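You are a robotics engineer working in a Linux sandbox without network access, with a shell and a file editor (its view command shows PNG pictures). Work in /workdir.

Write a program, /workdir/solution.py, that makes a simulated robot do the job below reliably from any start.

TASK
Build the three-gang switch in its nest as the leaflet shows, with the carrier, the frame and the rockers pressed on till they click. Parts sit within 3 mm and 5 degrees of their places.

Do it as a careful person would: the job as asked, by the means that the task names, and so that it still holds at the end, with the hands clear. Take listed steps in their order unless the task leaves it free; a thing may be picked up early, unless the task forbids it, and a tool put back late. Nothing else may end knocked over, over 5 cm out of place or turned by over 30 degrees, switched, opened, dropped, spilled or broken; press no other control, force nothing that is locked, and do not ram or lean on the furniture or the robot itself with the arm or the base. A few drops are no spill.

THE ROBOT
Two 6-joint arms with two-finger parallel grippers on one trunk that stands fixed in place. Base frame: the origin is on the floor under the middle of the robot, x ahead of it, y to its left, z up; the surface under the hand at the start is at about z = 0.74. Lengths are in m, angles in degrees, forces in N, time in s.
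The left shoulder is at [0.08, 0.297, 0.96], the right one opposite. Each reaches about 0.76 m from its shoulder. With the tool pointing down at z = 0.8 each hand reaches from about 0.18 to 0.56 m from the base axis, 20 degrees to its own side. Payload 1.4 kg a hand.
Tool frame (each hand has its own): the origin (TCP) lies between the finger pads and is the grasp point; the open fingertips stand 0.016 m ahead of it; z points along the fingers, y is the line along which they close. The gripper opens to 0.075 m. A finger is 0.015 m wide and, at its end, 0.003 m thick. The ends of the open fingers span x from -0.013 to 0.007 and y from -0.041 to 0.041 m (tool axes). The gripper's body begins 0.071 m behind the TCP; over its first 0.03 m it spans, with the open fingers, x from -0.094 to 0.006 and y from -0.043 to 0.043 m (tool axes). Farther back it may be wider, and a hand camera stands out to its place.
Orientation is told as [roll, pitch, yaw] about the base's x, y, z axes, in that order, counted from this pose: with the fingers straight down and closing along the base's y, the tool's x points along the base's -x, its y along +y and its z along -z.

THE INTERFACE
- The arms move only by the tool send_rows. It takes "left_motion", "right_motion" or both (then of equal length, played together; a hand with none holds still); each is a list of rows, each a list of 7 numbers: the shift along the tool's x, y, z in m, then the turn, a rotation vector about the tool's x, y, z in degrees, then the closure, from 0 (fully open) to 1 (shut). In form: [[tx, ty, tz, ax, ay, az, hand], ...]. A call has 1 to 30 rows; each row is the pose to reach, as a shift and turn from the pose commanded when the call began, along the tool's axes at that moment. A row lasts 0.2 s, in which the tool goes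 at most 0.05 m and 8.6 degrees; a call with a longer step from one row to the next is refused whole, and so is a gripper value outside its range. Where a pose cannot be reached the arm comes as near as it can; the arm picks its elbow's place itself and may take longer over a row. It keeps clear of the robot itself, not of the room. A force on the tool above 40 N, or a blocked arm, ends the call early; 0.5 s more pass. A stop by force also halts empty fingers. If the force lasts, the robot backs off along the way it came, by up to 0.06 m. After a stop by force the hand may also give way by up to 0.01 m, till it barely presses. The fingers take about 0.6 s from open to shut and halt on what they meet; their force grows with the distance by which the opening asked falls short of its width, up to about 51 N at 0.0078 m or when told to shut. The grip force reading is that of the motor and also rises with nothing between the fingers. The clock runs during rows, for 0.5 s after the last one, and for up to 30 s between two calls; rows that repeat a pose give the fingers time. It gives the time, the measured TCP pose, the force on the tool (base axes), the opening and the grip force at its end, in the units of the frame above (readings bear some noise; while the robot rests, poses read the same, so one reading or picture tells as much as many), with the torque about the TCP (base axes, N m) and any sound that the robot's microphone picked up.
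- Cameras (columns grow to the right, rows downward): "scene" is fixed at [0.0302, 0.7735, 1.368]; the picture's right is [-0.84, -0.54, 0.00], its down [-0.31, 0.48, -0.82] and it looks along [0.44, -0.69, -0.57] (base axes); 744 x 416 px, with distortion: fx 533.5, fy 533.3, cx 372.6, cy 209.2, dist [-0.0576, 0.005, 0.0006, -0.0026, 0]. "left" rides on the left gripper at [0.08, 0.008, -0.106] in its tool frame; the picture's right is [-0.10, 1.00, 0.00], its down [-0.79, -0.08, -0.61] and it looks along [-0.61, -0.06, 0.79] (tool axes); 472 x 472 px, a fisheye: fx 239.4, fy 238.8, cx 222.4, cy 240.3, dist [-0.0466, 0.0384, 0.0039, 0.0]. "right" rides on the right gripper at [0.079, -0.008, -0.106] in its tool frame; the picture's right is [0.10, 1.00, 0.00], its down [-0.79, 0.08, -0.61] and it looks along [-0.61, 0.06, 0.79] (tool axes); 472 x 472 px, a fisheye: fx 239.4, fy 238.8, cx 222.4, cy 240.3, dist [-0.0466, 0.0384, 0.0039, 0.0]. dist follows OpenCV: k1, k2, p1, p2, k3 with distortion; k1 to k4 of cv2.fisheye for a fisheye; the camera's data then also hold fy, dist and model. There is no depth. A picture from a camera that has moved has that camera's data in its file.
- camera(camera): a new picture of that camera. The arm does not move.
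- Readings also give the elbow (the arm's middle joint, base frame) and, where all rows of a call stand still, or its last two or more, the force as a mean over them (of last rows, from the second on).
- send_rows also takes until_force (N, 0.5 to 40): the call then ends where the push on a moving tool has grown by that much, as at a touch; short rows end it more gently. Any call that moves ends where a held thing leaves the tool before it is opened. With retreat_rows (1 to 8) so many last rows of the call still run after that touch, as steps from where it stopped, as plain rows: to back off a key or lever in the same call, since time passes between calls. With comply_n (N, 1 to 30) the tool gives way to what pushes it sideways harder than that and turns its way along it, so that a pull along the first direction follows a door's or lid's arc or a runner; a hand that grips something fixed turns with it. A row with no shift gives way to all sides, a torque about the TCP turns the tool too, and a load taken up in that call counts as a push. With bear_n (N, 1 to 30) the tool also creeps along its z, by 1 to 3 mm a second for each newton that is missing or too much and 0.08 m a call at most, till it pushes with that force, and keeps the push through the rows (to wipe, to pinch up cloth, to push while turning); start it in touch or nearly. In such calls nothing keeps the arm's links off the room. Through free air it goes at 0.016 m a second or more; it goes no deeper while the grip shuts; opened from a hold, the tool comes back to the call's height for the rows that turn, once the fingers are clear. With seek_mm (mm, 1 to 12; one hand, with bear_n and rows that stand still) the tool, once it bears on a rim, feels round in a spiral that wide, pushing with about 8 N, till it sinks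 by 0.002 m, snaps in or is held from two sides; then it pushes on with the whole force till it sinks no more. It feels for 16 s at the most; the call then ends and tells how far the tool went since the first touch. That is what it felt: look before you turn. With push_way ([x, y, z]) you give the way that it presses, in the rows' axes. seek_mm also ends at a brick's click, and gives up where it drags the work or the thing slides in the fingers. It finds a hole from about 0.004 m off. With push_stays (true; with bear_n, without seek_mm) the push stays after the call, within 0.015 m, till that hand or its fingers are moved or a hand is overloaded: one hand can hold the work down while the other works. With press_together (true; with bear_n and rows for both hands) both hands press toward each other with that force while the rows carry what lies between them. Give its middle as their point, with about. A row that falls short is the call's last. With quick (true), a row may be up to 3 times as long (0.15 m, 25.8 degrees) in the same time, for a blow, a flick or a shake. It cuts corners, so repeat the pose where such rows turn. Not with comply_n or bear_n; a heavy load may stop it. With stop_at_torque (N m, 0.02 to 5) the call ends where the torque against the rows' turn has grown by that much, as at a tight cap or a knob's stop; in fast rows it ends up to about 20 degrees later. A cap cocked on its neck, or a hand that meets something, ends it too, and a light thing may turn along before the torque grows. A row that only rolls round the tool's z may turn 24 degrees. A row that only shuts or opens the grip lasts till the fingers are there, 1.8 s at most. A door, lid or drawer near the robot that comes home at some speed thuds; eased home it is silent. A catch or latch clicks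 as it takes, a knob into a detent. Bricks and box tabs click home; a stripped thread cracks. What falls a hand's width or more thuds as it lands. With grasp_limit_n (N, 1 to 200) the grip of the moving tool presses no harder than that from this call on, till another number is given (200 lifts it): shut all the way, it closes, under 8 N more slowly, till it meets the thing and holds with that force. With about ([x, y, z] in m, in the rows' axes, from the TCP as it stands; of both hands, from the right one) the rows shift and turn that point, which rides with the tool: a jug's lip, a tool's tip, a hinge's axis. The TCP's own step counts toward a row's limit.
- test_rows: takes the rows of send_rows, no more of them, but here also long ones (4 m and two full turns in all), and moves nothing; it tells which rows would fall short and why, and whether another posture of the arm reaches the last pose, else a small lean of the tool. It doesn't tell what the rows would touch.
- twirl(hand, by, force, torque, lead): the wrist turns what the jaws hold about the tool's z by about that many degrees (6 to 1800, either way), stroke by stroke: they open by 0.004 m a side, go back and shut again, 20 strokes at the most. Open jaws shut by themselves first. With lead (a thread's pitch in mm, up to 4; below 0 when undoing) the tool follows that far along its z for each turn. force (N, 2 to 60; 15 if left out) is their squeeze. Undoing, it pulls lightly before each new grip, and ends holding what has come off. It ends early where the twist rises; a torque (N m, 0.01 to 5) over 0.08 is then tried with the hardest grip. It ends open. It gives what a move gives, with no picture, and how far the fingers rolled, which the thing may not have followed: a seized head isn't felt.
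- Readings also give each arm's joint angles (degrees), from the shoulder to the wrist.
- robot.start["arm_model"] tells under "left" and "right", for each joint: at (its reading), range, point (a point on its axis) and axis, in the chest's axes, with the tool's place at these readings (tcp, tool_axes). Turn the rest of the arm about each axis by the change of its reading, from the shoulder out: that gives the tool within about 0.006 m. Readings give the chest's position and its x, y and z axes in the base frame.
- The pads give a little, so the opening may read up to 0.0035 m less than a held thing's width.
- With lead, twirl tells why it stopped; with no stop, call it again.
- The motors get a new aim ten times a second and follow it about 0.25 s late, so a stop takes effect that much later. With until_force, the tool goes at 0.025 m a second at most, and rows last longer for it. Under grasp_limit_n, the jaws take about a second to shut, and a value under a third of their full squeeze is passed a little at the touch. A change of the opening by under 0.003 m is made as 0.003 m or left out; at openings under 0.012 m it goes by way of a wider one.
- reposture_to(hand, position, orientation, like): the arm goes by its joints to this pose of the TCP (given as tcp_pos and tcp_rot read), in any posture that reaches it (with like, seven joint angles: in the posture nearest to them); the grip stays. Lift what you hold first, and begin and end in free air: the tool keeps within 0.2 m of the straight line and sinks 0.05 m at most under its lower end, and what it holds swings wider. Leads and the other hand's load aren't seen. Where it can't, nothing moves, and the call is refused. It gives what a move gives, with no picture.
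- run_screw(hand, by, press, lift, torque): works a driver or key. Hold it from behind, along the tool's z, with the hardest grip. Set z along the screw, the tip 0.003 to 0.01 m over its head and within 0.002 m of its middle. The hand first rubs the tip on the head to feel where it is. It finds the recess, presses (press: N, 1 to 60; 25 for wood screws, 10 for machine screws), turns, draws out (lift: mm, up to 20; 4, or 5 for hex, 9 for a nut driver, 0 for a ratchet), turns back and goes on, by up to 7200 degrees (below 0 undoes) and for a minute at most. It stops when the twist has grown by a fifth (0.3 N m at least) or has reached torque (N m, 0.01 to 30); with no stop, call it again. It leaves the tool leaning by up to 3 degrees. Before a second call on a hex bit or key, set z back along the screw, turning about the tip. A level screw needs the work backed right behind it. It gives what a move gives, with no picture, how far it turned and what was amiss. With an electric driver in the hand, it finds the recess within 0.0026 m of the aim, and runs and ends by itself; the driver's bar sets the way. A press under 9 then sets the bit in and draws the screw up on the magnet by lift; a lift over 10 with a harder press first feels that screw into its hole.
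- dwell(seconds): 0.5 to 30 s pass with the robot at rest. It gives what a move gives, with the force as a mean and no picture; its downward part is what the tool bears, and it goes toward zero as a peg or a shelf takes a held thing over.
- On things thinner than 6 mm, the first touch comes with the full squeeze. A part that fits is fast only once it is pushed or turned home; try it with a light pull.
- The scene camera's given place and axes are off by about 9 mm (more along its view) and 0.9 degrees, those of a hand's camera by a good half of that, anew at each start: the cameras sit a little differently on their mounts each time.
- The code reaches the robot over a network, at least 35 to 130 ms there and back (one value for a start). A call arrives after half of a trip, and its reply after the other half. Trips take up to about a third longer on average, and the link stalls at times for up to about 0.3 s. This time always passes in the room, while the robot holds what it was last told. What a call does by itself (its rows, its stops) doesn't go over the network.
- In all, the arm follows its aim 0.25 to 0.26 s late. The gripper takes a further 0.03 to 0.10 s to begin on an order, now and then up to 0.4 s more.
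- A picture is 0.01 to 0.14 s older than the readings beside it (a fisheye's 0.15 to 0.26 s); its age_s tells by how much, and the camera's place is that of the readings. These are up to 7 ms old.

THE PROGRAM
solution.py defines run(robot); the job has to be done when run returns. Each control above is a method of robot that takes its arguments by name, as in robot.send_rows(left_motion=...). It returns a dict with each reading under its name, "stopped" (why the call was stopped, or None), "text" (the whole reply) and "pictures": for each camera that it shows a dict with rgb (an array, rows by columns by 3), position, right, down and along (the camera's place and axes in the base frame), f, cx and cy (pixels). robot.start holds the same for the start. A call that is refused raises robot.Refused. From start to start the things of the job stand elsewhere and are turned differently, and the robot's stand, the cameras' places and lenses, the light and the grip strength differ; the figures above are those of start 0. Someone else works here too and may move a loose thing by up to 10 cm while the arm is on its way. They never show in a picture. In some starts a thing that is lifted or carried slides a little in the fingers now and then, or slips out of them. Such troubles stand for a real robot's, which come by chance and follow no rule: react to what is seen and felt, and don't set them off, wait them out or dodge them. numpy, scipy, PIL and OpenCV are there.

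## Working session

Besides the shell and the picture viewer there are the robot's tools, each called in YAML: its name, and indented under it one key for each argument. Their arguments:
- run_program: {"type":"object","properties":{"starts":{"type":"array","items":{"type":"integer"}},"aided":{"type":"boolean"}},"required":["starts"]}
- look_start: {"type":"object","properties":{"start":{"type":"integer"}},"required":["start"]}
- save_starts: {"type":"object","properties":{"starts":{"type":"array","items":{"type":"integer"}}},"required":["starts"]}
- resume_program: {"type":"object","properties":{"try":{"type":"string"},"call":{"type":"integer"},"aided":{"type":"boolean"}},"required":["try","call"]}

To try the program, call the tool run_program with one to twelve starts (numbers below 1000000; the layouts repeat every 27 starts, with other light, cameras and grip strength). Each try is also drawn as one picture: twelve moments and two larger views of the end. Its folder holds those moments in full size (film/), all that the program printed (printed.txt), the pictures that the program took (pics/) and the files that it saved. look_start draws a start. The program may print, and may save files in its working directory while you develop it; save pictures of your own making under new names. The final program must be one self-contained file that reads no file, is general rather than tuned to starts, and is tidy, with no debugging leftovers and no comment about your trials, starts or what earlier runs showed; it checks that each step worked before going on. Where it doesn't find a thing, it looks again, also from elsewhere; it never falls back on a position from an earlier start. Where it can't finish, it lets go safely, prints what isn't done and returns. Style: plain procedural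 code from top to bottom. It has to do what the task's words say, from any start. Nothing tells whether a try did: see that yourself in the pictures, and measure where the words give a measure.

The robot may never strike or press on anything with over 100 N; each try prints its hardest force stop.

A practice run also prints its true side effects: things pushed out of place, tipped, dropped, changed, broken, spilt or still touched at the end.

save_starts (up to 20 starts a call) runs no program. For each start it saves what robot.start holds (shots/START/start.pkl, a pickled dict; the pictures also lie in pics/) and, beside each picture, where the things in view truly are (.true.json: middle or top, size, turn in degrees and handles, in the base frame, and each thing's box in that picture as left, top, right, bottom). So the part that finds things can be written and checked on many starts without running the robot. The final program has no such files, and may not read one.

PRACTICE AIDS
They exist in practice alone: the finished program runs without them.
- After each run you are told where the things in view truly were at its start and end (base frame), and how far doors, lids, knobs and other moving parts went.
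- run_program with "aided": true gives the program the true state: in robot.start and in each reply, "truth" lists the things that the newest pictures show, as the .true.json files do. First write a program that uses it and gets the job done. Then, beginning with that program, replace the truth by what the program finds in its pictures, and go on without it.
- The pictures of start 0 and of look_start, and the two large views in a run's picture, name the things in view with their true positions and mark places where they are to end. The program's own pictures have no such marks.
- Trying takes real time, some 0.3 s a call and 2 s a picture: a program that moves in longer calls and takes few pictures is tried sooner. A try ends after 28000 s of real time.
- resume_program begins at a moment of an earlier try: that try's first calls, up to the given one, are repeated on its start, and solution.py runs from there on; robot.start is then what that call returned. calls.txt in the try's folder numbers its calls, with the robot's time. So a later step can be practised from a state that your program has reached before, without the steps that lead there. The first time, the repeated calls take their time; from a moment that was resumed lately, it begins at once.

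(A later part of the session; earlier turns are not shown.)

```bash
cd /workdir; cat lib0.py lib1.py
```

```text
import functools
import itertools
from types import SimpleNamespace

import cv2
import numpy as np
from numpy.linalg import inv, norm
from scipy.optimize import least_squares
from scipy.spatial.transform import Rotation

MM = 0.001
TABLE = 0.74
HANDS = ("left", "right")
SIDE = {"left": 1, "right": -1}
DOWN = np.diag([-1.0, 1.0, -1.0])
OPEN = 0.075

# What the program has found out so far; run() fills it.
S = SimpleNamespace()


# ---------------------------------------------------------------- poses

def pose(rot=np.eye(3), at=(0, 0, 0)):
    T = np.eye(4)
    T[:3, :3], T[:3, 3] = rot, at
    return T


def shift(x=0.0, y=0.0, z=0.0):
    return pose(at=(x, y, z))


def turn(axis, degrees):
    c, s = np.cos(np.radians(degrees)), np.sin(np.radians(degrees))
    i, j = {"x": (1, 2), "y": (2, 0), "z": (0, 1)}[axis]
    T = np.eye(4)
    T[i, i], T[i, j], T[j, i], T[j, j] = c, -s, s, c
    return T


def twist(v):
    """The pose for a rotation vector (radians) followed by a shift."""
    return pose(cv2.Rodrigues(np.array(v[:3], float))[0], v[3:6])


def untwist(T):
    return np.r_[Rotation.from_matrix(T[:3, :3]).as_rotvec(), T[:3, 3]]


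def apply(T, points):
    return np.asarray(points) @ T[:3, :3].T + T[:3, 3]


def angle(A, B):
    return np.degrees(np.arccos(np.clip((np.trace(A[:3, :3].T @ B[:3, :3]) - 1) / 2, -1, 1)))


def blend(A, B, share):
    return A @ twist(untwist(inv(A) @ B) * share)


def aimed(at, heading=0.0, tilt=0.0):
    """A tool pose whose fingers lean out by tilt towards heading."""
    return shift(*at) @ turn("z", heading) @ turn("y", -tilt) @ pose(DOWN)


def yaw_of(T):
    return np.degrees(np.arctan2(T[1, 0], T[0, 0]))


# ---------------------------------------------------------------- the arms

UPPER_ARM, FOREARM, ELBOW_BEND = 0.264, 0.2522, np.radians(13.76)
WRIST, HAND_LENGTH, HAND_OFFSET, SHOULDER_OFFSET = 0.074, 0.1665, 0.0437, 0.02
JOINT_LOW = np.radians([-140, -80, 10, -86, 6, -115])
JOINT_HIGH = np.radians([165, 114, 170, 86, 174, 115])
STICKING = np.radians([0.35, 0.85, 0.8, 0.5, 0.35, 0.45])
ROCKING = STICKING * [1, 1, -1, 1, -1, 1]
BEAM = np.array([0.151, 0.362, 0.86])
HAND_BALLS = np.array([(x, side * y, z, radius) for side in (-1, 1) for x, y, z, radius in
                       ((-5, 33, -22, 39), (76, 7, -137, 34), (-76, 56, -68, 25))]) * MM


def arm_base(hand):
    return np.array([0.06, 0.3 * SIDE[hand], 0.96])


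def forward(hand, q):
    side, up = SIDE[hand], np.array([0, 0, 1.0])
    out = np.array([np.cos(q[0]), -side * np.sin(q[0]), 0])
    across = np.array([-out[1], out[0], 0])
    slope, pitch = q[1] + q[2] - ELBOW_BEND, np.pi - q[1] - q[2] - q[3]
    down, ahead = out * np.sin(pitch) - up * np.cos(pitch), out * np.cos(pitch) + up * np.sin(pitch)
    wrist = (arm_base(hand) + WRIST * down
             + out * (SHOULDER_OFFSET + UPPER_ARM * np.sin(q[1]) + FOREARM * np.sin(slope))
             + up * (UPPER_ARM * np.cos(q[1]) + FOREARM * np.cos(slope)))
    z = down * np.sin(q[4]) - side * across * np.cos(q[4])
    beside = across * np.sin(q[4]) + side * down * np.cos(q[4])
    x = -ahead * np.cos(q[5]) - side * beside * np.sin(q[5])
    y = beside * np.cos(q[5]) - side * ahead * np.sin(q[5])
    return pose(np.column_stack([x, y, z]), wrist + HAND_OFFSET * x + HAND_LENGTH * z)


def inverse(hand, T):
    """Joint angles for one or many tool poses, and the length the arm has to spare."""
    side = SIDE[hand]
    x, y, z = T[..., :3, 0], T[..., :3, 1], T[..., :3, 2]
    wrist = T[..., :3, 3] - HAND_OFFSET * x - HAND_LENGTH * z - arm_base(hand)
    swing = np.arctan2(wrist[..., 1], wrist[..., 0])
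    c, s = np.cos(swing), np.sin(swing)
    pitch = np.arctan2(z[..., 0] * c + z[..., 1] * s, -z[..., 2])
    lean = np.arcsin(np.clip(z[..., 1] * c - z[..., 0] * s, -1, 1))
    far = np.hypot(wrist[..., 0], wrist[..., 1]) - SHOULDER_OFFSET - WRIST * np.sin(pitch)
    high = wrist[..., 2] + WRIST * np.cos(pitch)
    span = np.hypot(far, high)
    bend = np.arccos(np.clip((span ** 2 - UPPER_ARM ** 2 - FOREARM ** 2) / (2 * UPPER_ARM * FOREARM), -1, 1))
    shoulder = np.arctan2(far, high) - np.arctan2(FOREARM * np.sin(bend), UPPER_ARM + FOREARM * np.cos(bend))
    ahead = np.stack([c * np.cos(pitch), s * np.cos(pitch), np.sin(pitch)], -1)
    roll = np.arctan2((y * ahead).sum(-1), -(x * ahead).sum(-1))
    elbow = bend + ELBOW_BEND
    q = [-side * swing, shoulder, elbow, np.pi - pitch - shoulder - elbow, np.pi / 2 + side * lean, -side * roll]
    return np.stack(q, -1), UPPER_ARM + FOREARM - span


def body_room(T):
    """For one or many tool poses, how far the hand stays from the beam that carries the arms."""
    places = HAND_BALLS[:, :3] @ T[..., :3, :3].swapaxes(-1, -2) + T[..., None, :3, 3]
    outside = np.abs(places) - BEAM
    return (norm(np.maximum(outside, 0), axis=-1) - HAND_BALLS[:, 3]).min(-1)


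def reachable(hand, T, spare=0.006):
    q, left_over = inverse(hand, T)
    return (left_over > spare) & (q > JOINT_LOW).all(-1) & (q < JOINT_HIGH).all(-1) & (body_room(T) > 4 * spare - 0.016)


def drawn_in(hand, T, spare=0.005):
    """The pose, brought nearer till the arm has some length to spare: fully stretched, it feels false forces."""
    way = (arm_base(hand) - T[:3, 3]) * [1, 1, 0]
    for _ in range(4):
        T = shift(*way / norm(way) * max(0, spare - inverse(hand, T)[1])) @ T
    return T


def weight_levers(q):
    """How hard gravity pulls on each joint, in shares of its pull on the stretched arm."""
    pitch = np.pi - q[1] - q[2] - q[3]
    hand = np.sin(pitch) * (0.4 + 0.6 * np.sin(q[4]))
    forearm = 0.8 * np.sin(q[1] + q[2] - ELBOW_BEND) + 0.2 * hand
    return np.array([0, 0.55 * np.sin(q[1]) + 0.45 * forearm, forearm, hand, -np.cos(pitch) * np.cos(q[4]), 0])


def true_pose(hand, q, errors=None):
    """Where the tool really is when the motors read q: offsets, sag and the tool's seat."""
    e = S.errors[hand] if errors is None else errors
    return forward(hand, q + e[:6] + e[6:12] * weight_levers(q)) @ twist(e[12:18])


def motor_pose(hand, T):
    """The pose that the motors read when the tool really is at T."""
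    e = S.errors[hand]
    real = inverse(hand, T @ inv(twist(e[12:18])))[0]
    q = real - e[:6]
    return forward(hand, q - e[6:12] * weight_levers(q))


def reading(hand, reply=None):
    reply = reply or S.reply
    rot = Rotation.from_euler("xyz", reply[hand + "_tcp_rot"], degrees=True).as_matrix()
    return pose(rot @ DOWN, reply[hand + "_tcp_pos"])


def where(hand):
    return true_pose(hand, inverse(hand, reading(hand))[0])


def width(hand):
    return S.reply[hand + "_width"]


def between(A, B, step=0.035, degrees=7.0):
    count = int(np.ceil(max(norm((B - A)[:3, 3]) / step, angle(A, B) / degrees, 1)))
    return [blend(A, B, (k + 1) / count) for k in range(count)]


def play(hand, poses, gap=None):
    """Send motor poses as rows and count the catches heard to take. Returns False if the call ended early or fell short."""
    if gap is not None:
        S.gap[hand] = gap
    closure = float(np.clip(1 - S.gap[hand] / OPEN, 0, 1))
    poses = [drawn_in(hand, T, 3.4 * MM) for T in poses]
    poses = [T for A, B in zip([S.command[hand]] + poses, poses) for T in between(A, B, 0.046, 8.4)]
    for first in range(0, len(poses), 30):
        batch, back = poses[first:first + 30], inv(S.command[hand])
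        steps = [untwist(back @ T) for T in batch]
        rows = [[*map(float, v[3:]), *map(float, np.degrees(v[:3])), closure] for v in steps]
        try:
            S.reply = S.robot.send_rows(**{hand + "_motion": rows})
        except S.robot.Refused:
            return False
        S.command[hand] = batch[-1]
        heard = " ".join(line for line in S.reply["text"].splitlines() if line.startswith("heard"))
        S.clicks += heard.count("snap") + heard.count("click") - heard.count("pop")
        if S.reply["stopped"] or "out of reach" in S.reply["text"]:
            S.command[hand], S.rests[hand] = forward(hand, inverse(hand, reading(hand))[0] - S.droop[hand] / 2), 0
            return False
    return True


def easing(hand, T, rows=16):
    """Rows that rock the joints to and fro about T, ever less, which frees them of their friction."""
    q = inverse(hand, T)[0] - S.droop[hand]
    return [forward(hand, q + ROCKING * strength * (-1) ** k)
            for k, strength in enumerate(np.r_[np.linspace(1.9, 0.4, rows), 0])]


def swing(hand, A, B):
    """Motor poses from A to B with all joints turning evenly."""
    qa, qb = inverse(hand, A)[0], inverse(hand, B)[0]
    count = int(np.ceil(np.degrees(np.abs(qb - qa).max()) / 6)) + 1
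    poses = [A]
    for k in range(count):
        poses += between(poses[-1], forward(hand, qa + (qb - qa) * (k + 1) / count), 0.045, 8.2)
    return poses[1:]


def move(hand, T, gap=None):
    """Slowly and straight to the true pose T, and to rest there."""
    goal = motor_pose(hand, T)
    return play(hand, between(S.command[hand], goal, 0.008) + easing(hand, goal), gap)


def settle(hand, T, within, gap, narrow, lead):
    """Come to rest at the true pose T, as nearly as friction allows; within counts along the room's axes.

    Moving fingers may shake a joint loose, so the pose must also hold once they have gone from gap to narrow.
    lead is how far beyond T the hand is aimed; it is improved in place.
    """
    for attempt in range(6):
        for step in (lambda: move(hand, shift(*lead) @ T, gap), lambda: narrow == gap or play(hand, [S.command[hand]], narrow)):
            if not step():
                return False
            off = (where(hand) - T)[:3, 3]
            if norm(off / within) > 1 + 0.2 * attempt:
                break
        else:
            return True
        if off[2] - lead[2] > 0.012:
            return False
        lead -= off / (attempt + 2.5)
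    return norm(off / within) < 3


# ---------------------------------------------------------------- pictures

def project(pic, points):
    """Pixels of points given in the fisheye camera's frame."""
    k, off = pic["dist"], np.hypot(points[..., 0], points[..., 1]) + 1e-12
    t = np.arctan2(off, points[..., 2])
    t2 = t * t
    scale = t * (1 + t2 * (k[0] + t2 * (k[1] + t2 * (k[2] + t2 * k[3])))) / off
    return np.stack([pic["cx"] + pic["f"] * scale * points[..., 0],
                     pic["cy"] + pic["fy"] * scale * points[..., 1]], -1)


def rays(pic, pixels):
    k = pic["dist"]
    x, y = (pixels[..., 0] - pic["cx"]) / pic["f"], (pixels[..., 1] - pic["cy"]) / pic["fy"]
    off = np.hypot(x, y) + 1e-12
    grid = np.linspace(0, 1.6, 800)
    t = np.interp(off, grid * (1 + k[0] * grid ** 2 + k[1] * grid ** 4 + k[2] * grid ** 6 + k[3] * grid ** 8), grid)
    return np.stack([np.sin(t) * x / off, np.sin(t) * y / off, np.cos(t)], -1)


def given_pose(pic):
    u, _, v = np.linalg.svd(np.column_stack([pic["right"], pic["down"], pic["along"]]))
    return pose(u @ v, pic["position"])


def camera_pose(pic):
    return true_pose(pic["hand"], pic["q"]) @ S.mount[pic["hand"]]


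def prepare(pic, hand, gap):
    """Add to a picture the joint angles, the camera's true pose and the colour gradients."""
    pic = dict(pic, hand=hand, gap=gap)
    pic["q"] = inverse(hand, given_pose(pic) @ inv(S.given_mount[hand]))[0]
    pic["pose"] = camera_pose(pic)
    rgb = cv2.GaussianBlur(pic["rgb"].astype(np.float32), (0, 0), 0.6)
    tones = np.dstack([rgb.mean(2), 2 * (rgb[..., 0] - rgb[..., 1]), 1.5 * (rgb[..., 2] - rgb[..., 1])])
    pic["dx"], pic["dy"] = cv2.Scharr(tones, -1, 1, 0) / 32, cv2.Scharr(tones, -1, 0, 1) / 32
    return pic


def look(hand):
    return prepare(S.robot.camera(camera=hand)["pictures"][hand], hand, width(hand))


def in_view(pic, pixels, margin=4):
    size = np.array(pic["rgb"].shape[1::-1])
    return ((pixels > margin) & (pixels < size - 1 - margin)).all(-1) & (
        norm(pixels - [pic["cx"], pic["cy"]], axis=-1) < 1.02 * pic["f"] - margin)


def lookup(image, pixels):
    at = np.clip(np.rint(pixels).astype(int), 0, np.array(image.shape[1::-1]) - 1)
    return image[at[..., 1], at[..., 0]]


# ---------------------------------------------------------------- edge models

def rectangle(x, y, z, length, depth, inside=0):
    """Four edges; inside is +1 where the inside is brighter, -1 where darker, 0 if either."""
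    corners = [(x + a * length / 2, y + b * depth / 2, z) for a, b in ((-1, -1), (1, -1), (1, 1), (-1, 1))]
    return [(corners[k], corners[(k + 1) % 4], inside) for k in range(4)]


def circle(x, y, z, radius, inside=0):
    corners = [(x + 1.05 * radius * np.cos(a), y + 1.05 * radius * np.sin(a), z) for a in np.arange(10) * np.pi / 5]
    return [(corners[k], corners[(k + 1) % 10], inside) for k in range(10)]


def box_edges(x, y, low, high, length, depth):
    top, foot = rectangle(x, y, high, length, depth), rectangle(x, y, low, length, depth)
    return top + foot + [(a[0], b[0], 0) for a, b in zip(top, foot)]


def spans(boxes):
    """Lowest and highest corners of boxes given in mm as (x, y, low, high, length, depth)."""
    return np.array([[(x - length / 2, y - depth / 2, low), (x + length / 2, y + depth / 2, high)]
                     for x, y, low, high, length, depth in boxes], float).reshape(-1, 2, 3) * MM


def edge_model(edges, boxes=(), step=1.5):
    """Points along edges, and the boxes that may hide them; from mm."""
    points, ways, signs = [np.zeros((0, 3))], [np.zeros((0, 3))], []
    for a, b, sign in edges:
        a, b = np.array(a, float), np.array(b, float)
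        length = norm(b - a)
        count = max(1, round((length - 2) / step))
        share = 0.5 + ((np.arange(count) + 0.5) / count - 0.5) * max(length - 2, 0) / length
        points.append(a + share[:, None] * (b - a))
        ways.append(np.tile((b - a) / length, (count, 1)))
        signs += [sign] * count
    return SimpleNamespace(points=np.vstack(points) * MM, ways=np.vstack(ways), signs=np.array(signs, int),
                           faces=np.zeros((len(signs), 2, 3)), bevels=np.zeros(len(signs)), boxes=spans(boxes))


def picked(model, which):
    return SimpleNamespace(**{name: value if name == "boxes" else value[which] for name, value in vars(model).items()})


def joined(models):
    return SimpleNamespace(**{name: np.concatenate([getattr(m, name) for m in models]) for name in vars(models[0])})


def inside(points, boxes, margin=0.0):
    return ((points[..., None, :] > boxes[:, 0] - margin) & (points[..., None, :] < boxes[:, 1] + margin)).all(-1).any(-1)


def solid(layers, marks=(), step=1.2):
    """The edge model of a body made of layers, each some boxes and the bevel of their outer edges."""
    body, models = spans([box for boxes, _ in layers for box in boxes]), [edge_model(marks, (), step)]
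    for boxes, bevel in layers:
        for box in boxes:
            model = edge_model(box_edges(*box), [box], step)
            across = np.sign(model.points - model.boxes[0].mean(0))[:, None] * np.eye(3)
            model.faces = across[np.abs(model.ways) < 0.5].reshape(-1, 2, 3)
< truncated lines 370-460 >
...0, 0)))
    seen = ~hidden(model.points, inv(T)[:3, 3], model.boxes)
    seen &= np.cumsum(seen) % max(1, seen.sum() // 200) == 0
    best = (-np.inf, T, np.zeros(2))
    for yaw, scale in itertools.product(yaws, scales):
        tried = T @ turn("z", yaw)
        tried[:3, 3] *= scale
        pixels, normals = edge_pixels(pic, tried, model.points[seen], model.ways[seen])
        corners = np.clip(np.rint(pixels).astype(int) + pad - pixels_off, 0, np.array(slope.shape[1::-1]) - pad)
        votes = np.zeros((pad, pad), np.float32)
        for (u, v), normal, sign in zip(corners, normals.astype(np.float32), model.signs[seen]):
            vote = slope[v:v + pad, u:u + pad] @ normal
            votes += vote * sign if sign else 0.6 * np.abs(vote)
        if votes.max() > best[0]:
            best = (votes.max(), tried, np.array(np.unravel_index(votes.argmax(), votes.shape))[::-1] - pixels_off)
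    _, T, off = best
    middle = project(pic, T[:3, 3])
    return twist(np.r_[np.cross(rays(pic, middle), rays(pic, middle + off)), 0, 0, 0]) @ T


# ---------------------------------------------------------------- the fingers

def finger_model(gap):
    """The fingers' outline as their own camera sees it, in the tool's frame."""
    edges = []
    for side in (-1, 1):
        for a, b in (((6.8, 2.6, 15), (6.8, 5.6, -2)), ((7, 6.3, -9), (7, 16.1, -33)),
                     ((-11, -0.1, 14), (-41.6, 1.55, -22)), ((7, -0.3, 16), (7, 2.7, 16))):
            edges.append((*[(x, side * (gap / MM / 2 + y), z) for x, y, z in (a, b)], 0))
    model = edge_model(edges, step=1.5)
    return picked(model, np.repeat(np.arange(len(model.points)), np.where(model.points[:, 2] > 15.9 * MM, 4, 1)))


def fill(mask, pic, T, corners, value=1):
    """Paint the outline of a convex body with these corners."""
    pairs = np.array(list(itertools.combinations(range(len(corners)), 2)))
    share = np.linspace(0, 1, 5)[:, None, None]
    points = (corners[pairs[:, 0]] * share + corners[pairs[:, 1]] * (1 - share)).reshape(-1, 3)
    outline = cv2.convexHull(np.rint(project(pic, apply(T, points)) * 8).astype(np.int32))
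    cv2.fillConvexPoly(mask, outline, value, cv2.LINE_8, 3)


def finger_pieces(gap):
    """Each finger as convex pieces, in the tool's frame."""
    levels = [(16, -6.5, 0, 2.5), (-6, -25, 0, 6.3), (-45, -60, 0, 22), (-62, -94, 0, 24)]
    return [np.array([(x, side * (gap / MM / 2 + y), z) for z, back, inner, outer in pair
                      for x, y in ((7, inner), (7, outer), (back, inner), (back, inner + 2.5))]) * MM
            for side in (-1, 1) for pair in zip(levels, levels[1:])]


def hand_mask(pic, margin=2):
    """The pixels that the hand itself covers."""
    mask, T = np.zeros(pic["rgb"].shape[:2], np.uint8), inv(S.mount[pic["hand"]])
    for piece in finger_pieces(pic["gap"]):
        fill(mask, pic, T, piece)
    mask[int(project(pic, apply(T, [0.007, 0, -0.05]))[1]):] = 1
    return cv2.dilate(mask, np.ones((2 * margin + 1,) * 2, np.uint8)) > 0


# ---------------------------------------------------------------- the nest
# Its frame: origin in the middle of the housing's top, x along it towards the lamp, y towards the bar.

PITCH = 30
FIXTURE_EDGES = [edge for a in (-1, 1) for edge in rectangle(a * 57.5, 0, -6.6, 9.5, 29.6, 1) + [
    edge for b in (-1, 1) for edge in rectangle(a * 34, b * 31.45, -6.6, 21.7, 9.7, 1)
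    + circle(a * 66.8, b * 37.8, -13.3, 4.1, 1)]]
HOUSING_EDGES = (rectangle(0, 0, 0, 104, 52, 1) + rectangle(0, 17.95, 0, 72.3, 9.1, -1)
                 + rectangle(44.45, 0.25, 0, 8.4, 14.4, -1)
                 + [edge for x in (-PITCH, 0, PITCH) for edge in
                    rectangle(x, 0.4, 0, 12.4, 20.55, -1) + rectangle(x, -17.35, 0, 14.4, 10.1, -1)])
HOUSING_BOX = (0, 0, -14, 0, 104, 52)
EMPTY_NEST = edge_model(FIXTURE_EDGES + HOUSING_EDGES, [HOUSING_BOX], 2)


def start_up(robot):
    S.robot, S.reply = robot, robot.start
    S.command = {hand: reading(hand) for hand in HANDS}
    S.loose, S.built, S.fixtures, S.failed, S.held, S.working = [], [], [], [], None, None
    S.droop = {hand: np.zeros(6) for hand in HANDS}
    S.gap = {hand: OPEN for hand in HANDS}
    S.rests = {hand: 30 for hand in HANDS}
    S.errors = {hand: np.zeros(18) for hand in HANDS}
    S.gains = {hand: np.ones(3, np.float32) for hand in HANDS}
    S.given_mount, S.mount, S.sightings, S.nest, S.clicks = {}, {}, [], None, 0
    S.detours, S.searches, S.in_order = 0, 0, []
    for hand in HANDS:
        model = robot.start["arm_model"][hand]
        u, _, v = np.linalg.svd(np.array(model["tool_axes"]).T)
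        tool = pose(u @ v, robot.start[hand + "_tcp_pos"])
        S.given_mount[hand] = S.mount[hand] = inv(tool) @ given_pose(robot.start["pictures"][hand])


def fit_mount(hand, pics):
    """Where the camera really sits on the hand, from the fingers' outline at several openings."""
    views = [(pic, np.eye(4), finger_model(pic["gap"]), None) for pic in pics]
    by_hue = [(dict(pic, dx=pic["dx"][..., [1, 1]], dy=pic["dy"][..., [1, 1]]), *rest) for pic, *rest in views]
    given, spread, best = inv(S.given_mount[hand]), (0.4, 0.4, 0.4, 10, 10, 10), (0, None)
    for along, (pic, _, model, _) in itertools.product(np.arange(-0.018, 0.013, 0.006), by_hue[::2]):
        T = pose(given[:3, :3], search_edges(pic, shift(z=along) @ given, model, 26)[:3, 3])
        best = max(best, fit_edges(by_hue, T, spread, (4, 3, 3, 2, 2, 1.5))[::-1], key=lambda found: found[0])
    T, score = fit_edges(views, best[1], spread, (1.5, 1, 1, 0.7, 0.7))
    return score, inv(T)
from lib0 import *

CAMERA_BOX = apply(shift(80, 0, -106) @ turn("y", -37), list(itertools.product((-11, 11), (-14, -5, 5, 14), (-28, -17, -7, 3)))) * MM
HAND_CORNERS = np.vstack([CAMERA_BOX, np.array([(x, y, z) for x, z in ((7, 16), (-13, 16), (7, -71), (-97, -51))
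                                                for y in (-43, 43)]) * MM])
SAFE = TABLE + 0.075


def lifted(T, level=SAFE):
    """The pose raised till all of the hand and its load is above the level."""
    points = HAND_CORNERS
    if S.held:
        points = np.vstack([points, apply(S.held.pose, S.held.corners)])
    return shift(z=max(0, level - apply(T, points)[:, 2].min())) @ T


def kept_off(T):
    """The pose, moved ahead till the hand is well clear of the robot's body."""
    for ahead in np.arange(0, 0.15, 0.005):
        if body_room(shift(x=ahead) @ T) > 0.02:
            break
    return shift(x=ahead) @ T


def way_to(hand, goal, level):
    """Motor poses that lead to the goal through the free room above the table."""
    first, last = (drawn_in(hand, lifted(P, level)) for P in (S.command[hand], goal))
    poses = [S.command[hand]]
    for P in [first] + [drawn_in(hand, kept_off(lifted(P, level))) for P in swing(hand, first, last)] + [last, goal]:
        poses += between(poses[-1], P, 0.045, 8.3)
    return poses[1:]


def travel(hand, T, gap=None, level=SAFE, ease=False):
    """To the true pose T; if the arm is stopped, once more on a higher way."""
    goal = drawn_in(hand, motor_pose(hand, drawn_in(hand, T)), 4 * MM)
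    if not any(play(hand, way_to(hand, goal, height) + (easing(hand, goal) if ease else [goal] * 2), gap)
               for height in (level, level + 0.03)):
        return False
    if ease and S.rests[hand] >= 4:
        S.droop[hand] += 0.15 * np.clip(inverse(hand, reading(hand))[0] - inverse(hand, goal)[0], -STICKING, STICKING)
    # A stop leaves the commanded pose unknown; the places where the arm comes to rest tell it anew.
    while S.rests[hand] < 4 and play(hand, easing(hand, goal)):
        S.rests[hand] += 1
        asked = forward(hand, inverse(hand, reading(hand))[0] - S.droop[hand])
        S.command[hand] = blend(S.command[hand], asked, 1 / S.rests[hand])
    return True


def park(hand, gap=None):
    return travel(hand, aimed((0.27, 0.45 * SIDE[hand], 0.93), 15 * SIDE[hand]), gap)


# ---------------------------------------------------------------- colours

MAT = np.array([57.0, 88.0, 76.0], np.float32)


def balanced(pic):
    """The picture with its colours scaled so that the mat has its usual green."""
    if "balanced" not in pic:
        rgb = cv2.GaussianBlur(pic["rgb"].astype(np.float32), (0, 0), 0.8)
        some = cv2.blur(rgb, (5, 5))[::4, ::4].reshape(-1, 3)
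        green = some[(some[:, 1] > 1.15 * some[:, 0] + 3) & (some[:, 1] > some[:, 2]) & (some[:, 2] > 0.5 * some[:, 1])]
        if len(green) > 200:
            S.gains[pic["hand"]] = MAT / np.median(green, axis=0)
        pic["balanced"] = rgb * S.gains[pic["hand"]]
    return pic["balanced"]


def chroma(rgb):
    """Redness, blueness and lightness."""
    r, g, b = np.moveaxis(np.log(rgb + 6), -1, 0)
    return r - g, b - g, g - np.log(MAT[1] + 6)


def from_above(pic, level, step=0.002):
    """The table as seen from above: colours, which of them are valid, and their places."""
    x, y = np.meshgrid(np.arange(0.2, 0.86, step), np.arange(-0.66, 0.66, step))
    places = np.dstack([x, y, np.full_like(x, level)])
    pixels = project(pic, apply(inv(pic["pose"]), places))
    valid = in_view(pic, pixels) & ~lookup(hand_mask(pic, 4), pixels)
    return cv2.remap(balanced(pic), pixels.astype(np.float32), None, cv2.INTER_LINEAR), valid, places


# ---------------------------------------------------------------- finding the nest

NEST_TOP = TABLE + 0.024


def fit_nest(pic, guess, model=EMPTY_NEST, pixels_off=0, covered=None):
    """The nest's pose in the camera's frame, from a guess of it, and the share of its edges found."""
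    covered = hand_mask(pic) if covered is None else covered
    if pixels_off:
        wide = pixels_off > 15
        guess = search_edges(pic, guess, model, pixels_off, (-9, -6, -3, 0, 3, 6, 9) if wide else (0,),
                             (0.94, 0.97, 1, 1.03, 1.06) if wide else (0.98, 1, 1.02), covered)
    return fit_edges([(pic, np.eye(4), model, covered)], guess, [2, 2, 2, 4, 4, 4])


def find_nest(pics):
    """The nest is the large blue-grey thing whose edges fit the model."""
    best = (0, np.eye(4))
    for pic in pics:
        rgb, valid, places = from_above(pic, NEST_TOP - 0.012)
        red, blue, _ = chroma(rgb)
        mask = cv2.morphologyEx((valid & (red > -0.25) & (red < 0.12) & (blue > -0.03)).astype(np.uint8),
                                cv2.MORPH_CLOSE, np.ones((5, 5)))
        count, labels, stats, _ = cv2.connectedComponentsWithStats(cv2.morphologyEx(mask, cv2.MORPH_OPEN, np.ones((9, 9))))
        for k in np.nonzero((stats[:, 4] > 2000) & (stats[:, 4] < 6500))[0]:
            middle, sides, slant = cv2.minAreaRect((places[labels == k][:, :2] / MM).astype(np.float32))
            for flip in (0, 180):
                guess = shift(middle[0] * MM, middle[1] * MM, NEST_TOP) @ turn("z", slant + flip + 90 * (sides[1] > sides[0]))
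                T, score = fit_nest(pic, inv(pic["pose"]) @ guess, pixels_off=20)
                best = max(best, (score, pic["pose"] @ T), key=lambda found: found[0])
    return best


# ---------------------------------------------------------------- calibrating the arms on the nest

ERROR_SPREAD = np.r_[np.radians([1.2, 1.5, 1.5, 1.5, 1.5, 3, 0.01, 0.6, 0.6, 0.5, 0.4, 0.01, 0.7, 0.7, 0.7]), 0.002, 0.002, 0.003]


def calibrate():
    """Fit the arms' errors and the nest's place to all sightings of the nest."""
    def unpack(v):
        return ({"left": v[:18] * ERROR_SPREAD, "right": v[18:36] * ERROR_SPREAD},
                shift(v[36] * 0.01, v[37] * 0.01, NEST_TOP) @ turn("z", v[38]))

    def misses(v):
        errors, nest = unpack(v)
        out = [v[:36]]
        for hand, q, seen in S.sightings:
            miss = untwist(inv(true_pose(hand, q, errors[hand]) @ S.mount[hand] @ seen) @ nest)
            far = norm(seen[:3, 3]) / 0.2
            out += [miss[:3] / np.radians(0.15 + 0.15 * far ** 2), miss[3:] / ((0.5 + 0.3 * far ** 2) * MM)]
        return np.concatenate(out)

    v = np.r_[S.errors["left"] / ERROR_SPREAD, S.errors["right"] / ERROR_SPREAD, S.nest[:2, 3] * 100, yaw_of(S.nest)]
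    S.errors, S.nest = unpack(least_squares(misses, v, loss="soft_l1", f_scale=2, max_nfev=15, ftol=1e-4).x)
    return misses(v)


def viewpoint(hand, target, heading, tilt, distance, off=22):
    """The tool pose whose camera sees the target at this distance, off degrees from the fingers' direction."""
    T = aimed((0, 0, 0), heading, tilt)
    sight = apply(T @ turn("y", -off), [0, 0, distance])
    return shift(*np.array(target) - sight - apply(T, S.mount[hand][:3, 3])) @ T


def sight_nest(pic, pixels_off):
    T, score = fit_nest(pic, inv(pic["pose"]) @ S.nest, pixels_off=pixels_off)
    if score > 0.6:
        S.sightings.append((pic["hand"], pic["q"], T))
    return score


def calibrate_arm(hand):
    """Look at the nest from many sides. Returns the pictures."""
    pics = []
    for heading, tilt, distance in [(0, 12, 0.27), (35, 30, 0.22), (0, 38, 0.21), (-35, 15, 0.2),
                                    (-90, 42, 0.21), (-90, 25, 0.2), (-60, 30, 0.26), (0, 25, 0.19)]:
        T = viewpoint(hand, S.nest[:3, 3], heading * SIDE[hand], tilt, distance, 15)
        travel(hand, lifted(T, TABLE + 0.06), level=TABLE + 0.06)
        pics.append(look(hand))
        score = sight_nest(pics[-1], 30 if len(pics) < 3 else 10)
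        note("nest %.2f" % score)
        if len(pics) < 3:
            calibrate()
    calibrate()
    return pics


def overview(hand, aside=0.0):
    """Pictures of this arm's half of the table."""
    pics = []
    for x, y, tilt in [(0.3, 0.4, 0), (0.44, 0.47, 15), (0.57, 0.48, 27), (0.6, 0.28, 27), (0.53, 0.08, 24),
                       (0.42, 0.12, 15), (0.29, 0.15, 0)]:
        travel(hand, aimed((x - abs(aside), y * SIDE[hand] + aside, 0.92), 0, tilt), OPEN)
        pics.append(look(hand))
    return pics


def calibrate_camera(hand):
    for aside in (0, -0.08, 0.06):
        pics = []
        for gap in (0.075, 0.045, 0.015):
            travel(hand, aimed((0.3 - abs(aside), (0.42 + aside) * SIDE[hand], 0.88), 0, -20), gap)
            play(hand, [S.command[hand]] * 2)
            pics.append(look(hand))
        score, S.mount[hand] = fit_mount(hand, pics)
        note("mount %.2f" % score, tw(inv(S.given_mount[hand]) @ S.mount[hand]))
        if score > 0.65:
            return


def get_ready():
    """Find the nest and learn the errors of the cameras and arms. Returns pictures of the whole table."""
    pics = []
    for hand in HANDS:
        park(hand)
    for hand in HANDS:
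        calibrate_camera(hand)
        for aside in (0, -0.05, 0.05):
            pics += overview(hand, aside)
            if S.nest is None:
                score, T = find_nest(pics[-7:])
                S.nest = shift(*T[:2, 3], NEST_TOP) @ turn("z", yaw_of(T)) if score > 0.55 else None
            if S.nest is not None:
                break
        else:
            return []
        pics += calibrate_arm(hand)
        park(hand)
    return [dict(pic, pose=camera_pose(pic)) for pic in pics]
```

```bash
cd /workdir; sed -n 365,462p lib0.py
```

```text
    for boxes, bevel in layers:
        for box in boxes:
            model = edge_model(box_edges(*box), [box], step)
            across = np.sign(model.points - model.boxes[0].mean(0))[:, None] * np.eye(3)
            model.faces = across[np.abs(model.ways) < 0.5].reshape(-1, 2, 3)
            filled = [inside(model.points + 1e-4 * (a * model.faces[:, 0] + b * model.faces[:, 1]), body)
                      for a, b in ((1, 1), (1, -1), (-1, 1))]
            outer = (np.abs(model.points) > np.abs(spans(boxes)).max((0, 1)) - 1e-6)[:, :2].any(1)
            model.bevels = bevel * MM * outer
            end = np.abs((model.points - model.boxes[0].mean(0)) * model.ways).sum(1) + model.bevels
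            whole = end < np.abs((model.boxes[0, 1] - model.boxes[0, 0]) * model.ways).sum(1) / 2
            models.append(picked(model, ~np.any(filled, axis=0) & whole))
    return joined(models)


def outline(model, eye):
    """Where the edges show from this eye, bevels allowed for, and how sharp they look."""
    facing = np.einsum("nij,nj->ni", model.faces, eye - model.points)
    crease = (facing > 0).all(1)
    first = np.where(crease, 0.5, (facing[:, 0] > 0) == (facing.sum(1) > 0))[:, None]
    cut = first * model.faces[:, 0] + (1 - first) * model.faces[:, 1]
    sharp = np.where(crease, 0.5 / (1 + (model.bevels / (0.6 * MM)) ** 2), 1.0)
    return model.points - cut * model.bevels[:, None], sharp


def hidden(points, eye, boxes):
    """Which points the boxes hide from the eye."""
    way = (eye - points + 1e-10)[:, None]
    a, b = (boxes[:, 0] + 2e-5 - points[:, None]) / way, (boxes[:, 1] - 2e-5 - points[:, None]) / way
    return (np.maximum(np.minimum(a, b).max(2), 0) < np.minimum(np.maximum(a, b).min(2), 1)).any(1)


def edge_pixels(pic, T, points, ways):
    """Pixels and outward normals of edge points; T takes them to the camera's frame."""
    pixels = project(pic, apply(T, points))
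    along = project(pic, apply(T, points + ways * 1e-4)) - pixels
    along /= norm(along, axis=1, keepdims=True) + 1e-12
    return pixels, np.column_stack([along[:, 1], -along[:, 0]])


def match_edges(pic, T, model, reach, covered=None):
    """Find in the picture the edge nearest to each visible model point."""
    points, sharp = outline(model, inv(T)[:3, 3])
    pixels, normals = edge_pixels(pic, T, points, model.ways)
    seen = in_view(pic, pixels) & ~hidden(model.points, inv(T)[:3, 3], model.boxes)
    if covered is not None:
        seen &= ~lookup(covered, pixels)
    pixels, normals, signs = pixels[seen], normals[seen], model.signs[seen, None]
    if not seen.any():
        return points[seen], pixels, normals, np.zeros(0), np.zeros(0)
    offsets = np.arange(-np.ceil(2.5 * reach + 1), np.ceil(2.5 * reach + 1) + 0.1, 0.5)
    at = (pixels[:, None] + offsets[:, None] * normals[:, None]).astype(np.float32)
    slope = (cv2.remap(pic["dx"], at, None, cv2.INTER_CUBIC) * normals[:, None, :1]
             + cv2.remap(pic["dy"], at, None, cv2.INTER_CUBIC) * normals[:, None, 1:])
    strength = np.where(signs == 0, norm(slope, axis=2), np.maximum(0, slope[..., 0] * signs))
    peaks = (strength[:, 1:-1] >= strength[:, :-2]) & (strength[:, 1:-1] > strength[:, 2:])
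    merit = peaks * np.sqrt(strength[:, 1:-1]) * np.exp(-0.5 * (offsets[1:-1] / (1.5 * reach)) ** 2)
    row, k = np.arange(len(pixels)), merit.argmax(1) + 1
    before, peak, after = strength[row, k - 1], strength[row, k], strength[row, k + 1]
    off = offsets[k] + np.clip(0.25 * (before - after) / np.minimum(before - 2 * peak + after, -1e-6), -0.5, 0.5)
    weights = (merit.max(1) > 0) * peak ** 2 / (peak ** 2 + 16) * np.exp(-0.5 * (off / reach) ** 2)
    return points[seen], pixels + normals * off[:, None], normals, weights * sharp[seen], sharp[seen]


def fit_edges(views, T, spread, reaches=(3, 2, 1.5, 1, 1, 0.7, 0.7), seat=np.eye(4)):
    """Move the pose T till the model's edges lie on those in the pictures.

    views holds (picture, camera pose, model, covered pixels). spread says how far T may be
    off about (degrees) and along (mm) its own axes; the model sits at seat in T.
    Returns the model's pose and the share of its edges found.
    """
    scale, v, score = np.r_[np.radians(spread[:3]), np.array(spread[3:]) * MM], np.zeros(6), 0.0
    for reach in reaches:
        normal, side, found = np.eye(6), v.copy(), np.zeros(2)
        for pic, camera, model, covered in views:
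            start = inv(camera) @ T
            points, pixels, normals, weights, worth = match_edges(pic, start @ twist(v * scale) @ seat, model, reach, covered)
            misses = [((project(pic, apply(start @ twist((v + d) * scale) @ seat, points)) - pixels) * normals).sum(1)
                      for d in np.vstack([np.zeros(6), np.eye(6) * 1e-3])]
            slopes = (np.array(misses[1:]) - misses[0]) / 1e-3
            normal += (slopes * weights) @ slopes.T
            side += (slopes * weights) @ misses[0]
            found += weights.sum(), worth.sum()
        v -= np.linalg.solve(normal, side)
        score = found[0] / max(found[1], 10)
    return T @ twist(v * scale) @ seat, score


def search_edges(pic, T, model, pixels_off, yaws=(0,), scales=(1,), covered=None):
    """The pose near T (model to camera) whose edges fit best, over shifts, turns and distances."""
    slope = cv2.GaussianBlur(np.dstack([pic["dx"][..., 0], pic["dy"][..., 0]]), (0, 0), 1.2)
    slope /= norm(slope, axis=2, keepdims=True) + 4
    if covered is not None:
        slope[covered] = 0
    pad = 2 * pixels_off + 1
    slope = np.pad(slope, ((pad, pad), (pad, pad), (0, 0)))
    seen = ~hidden(model.points, inv(T)[:3, 3], model.boxes)
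    seen &= np.cumsum(seen) % max(1, seen.sum() // 200) == 0
```

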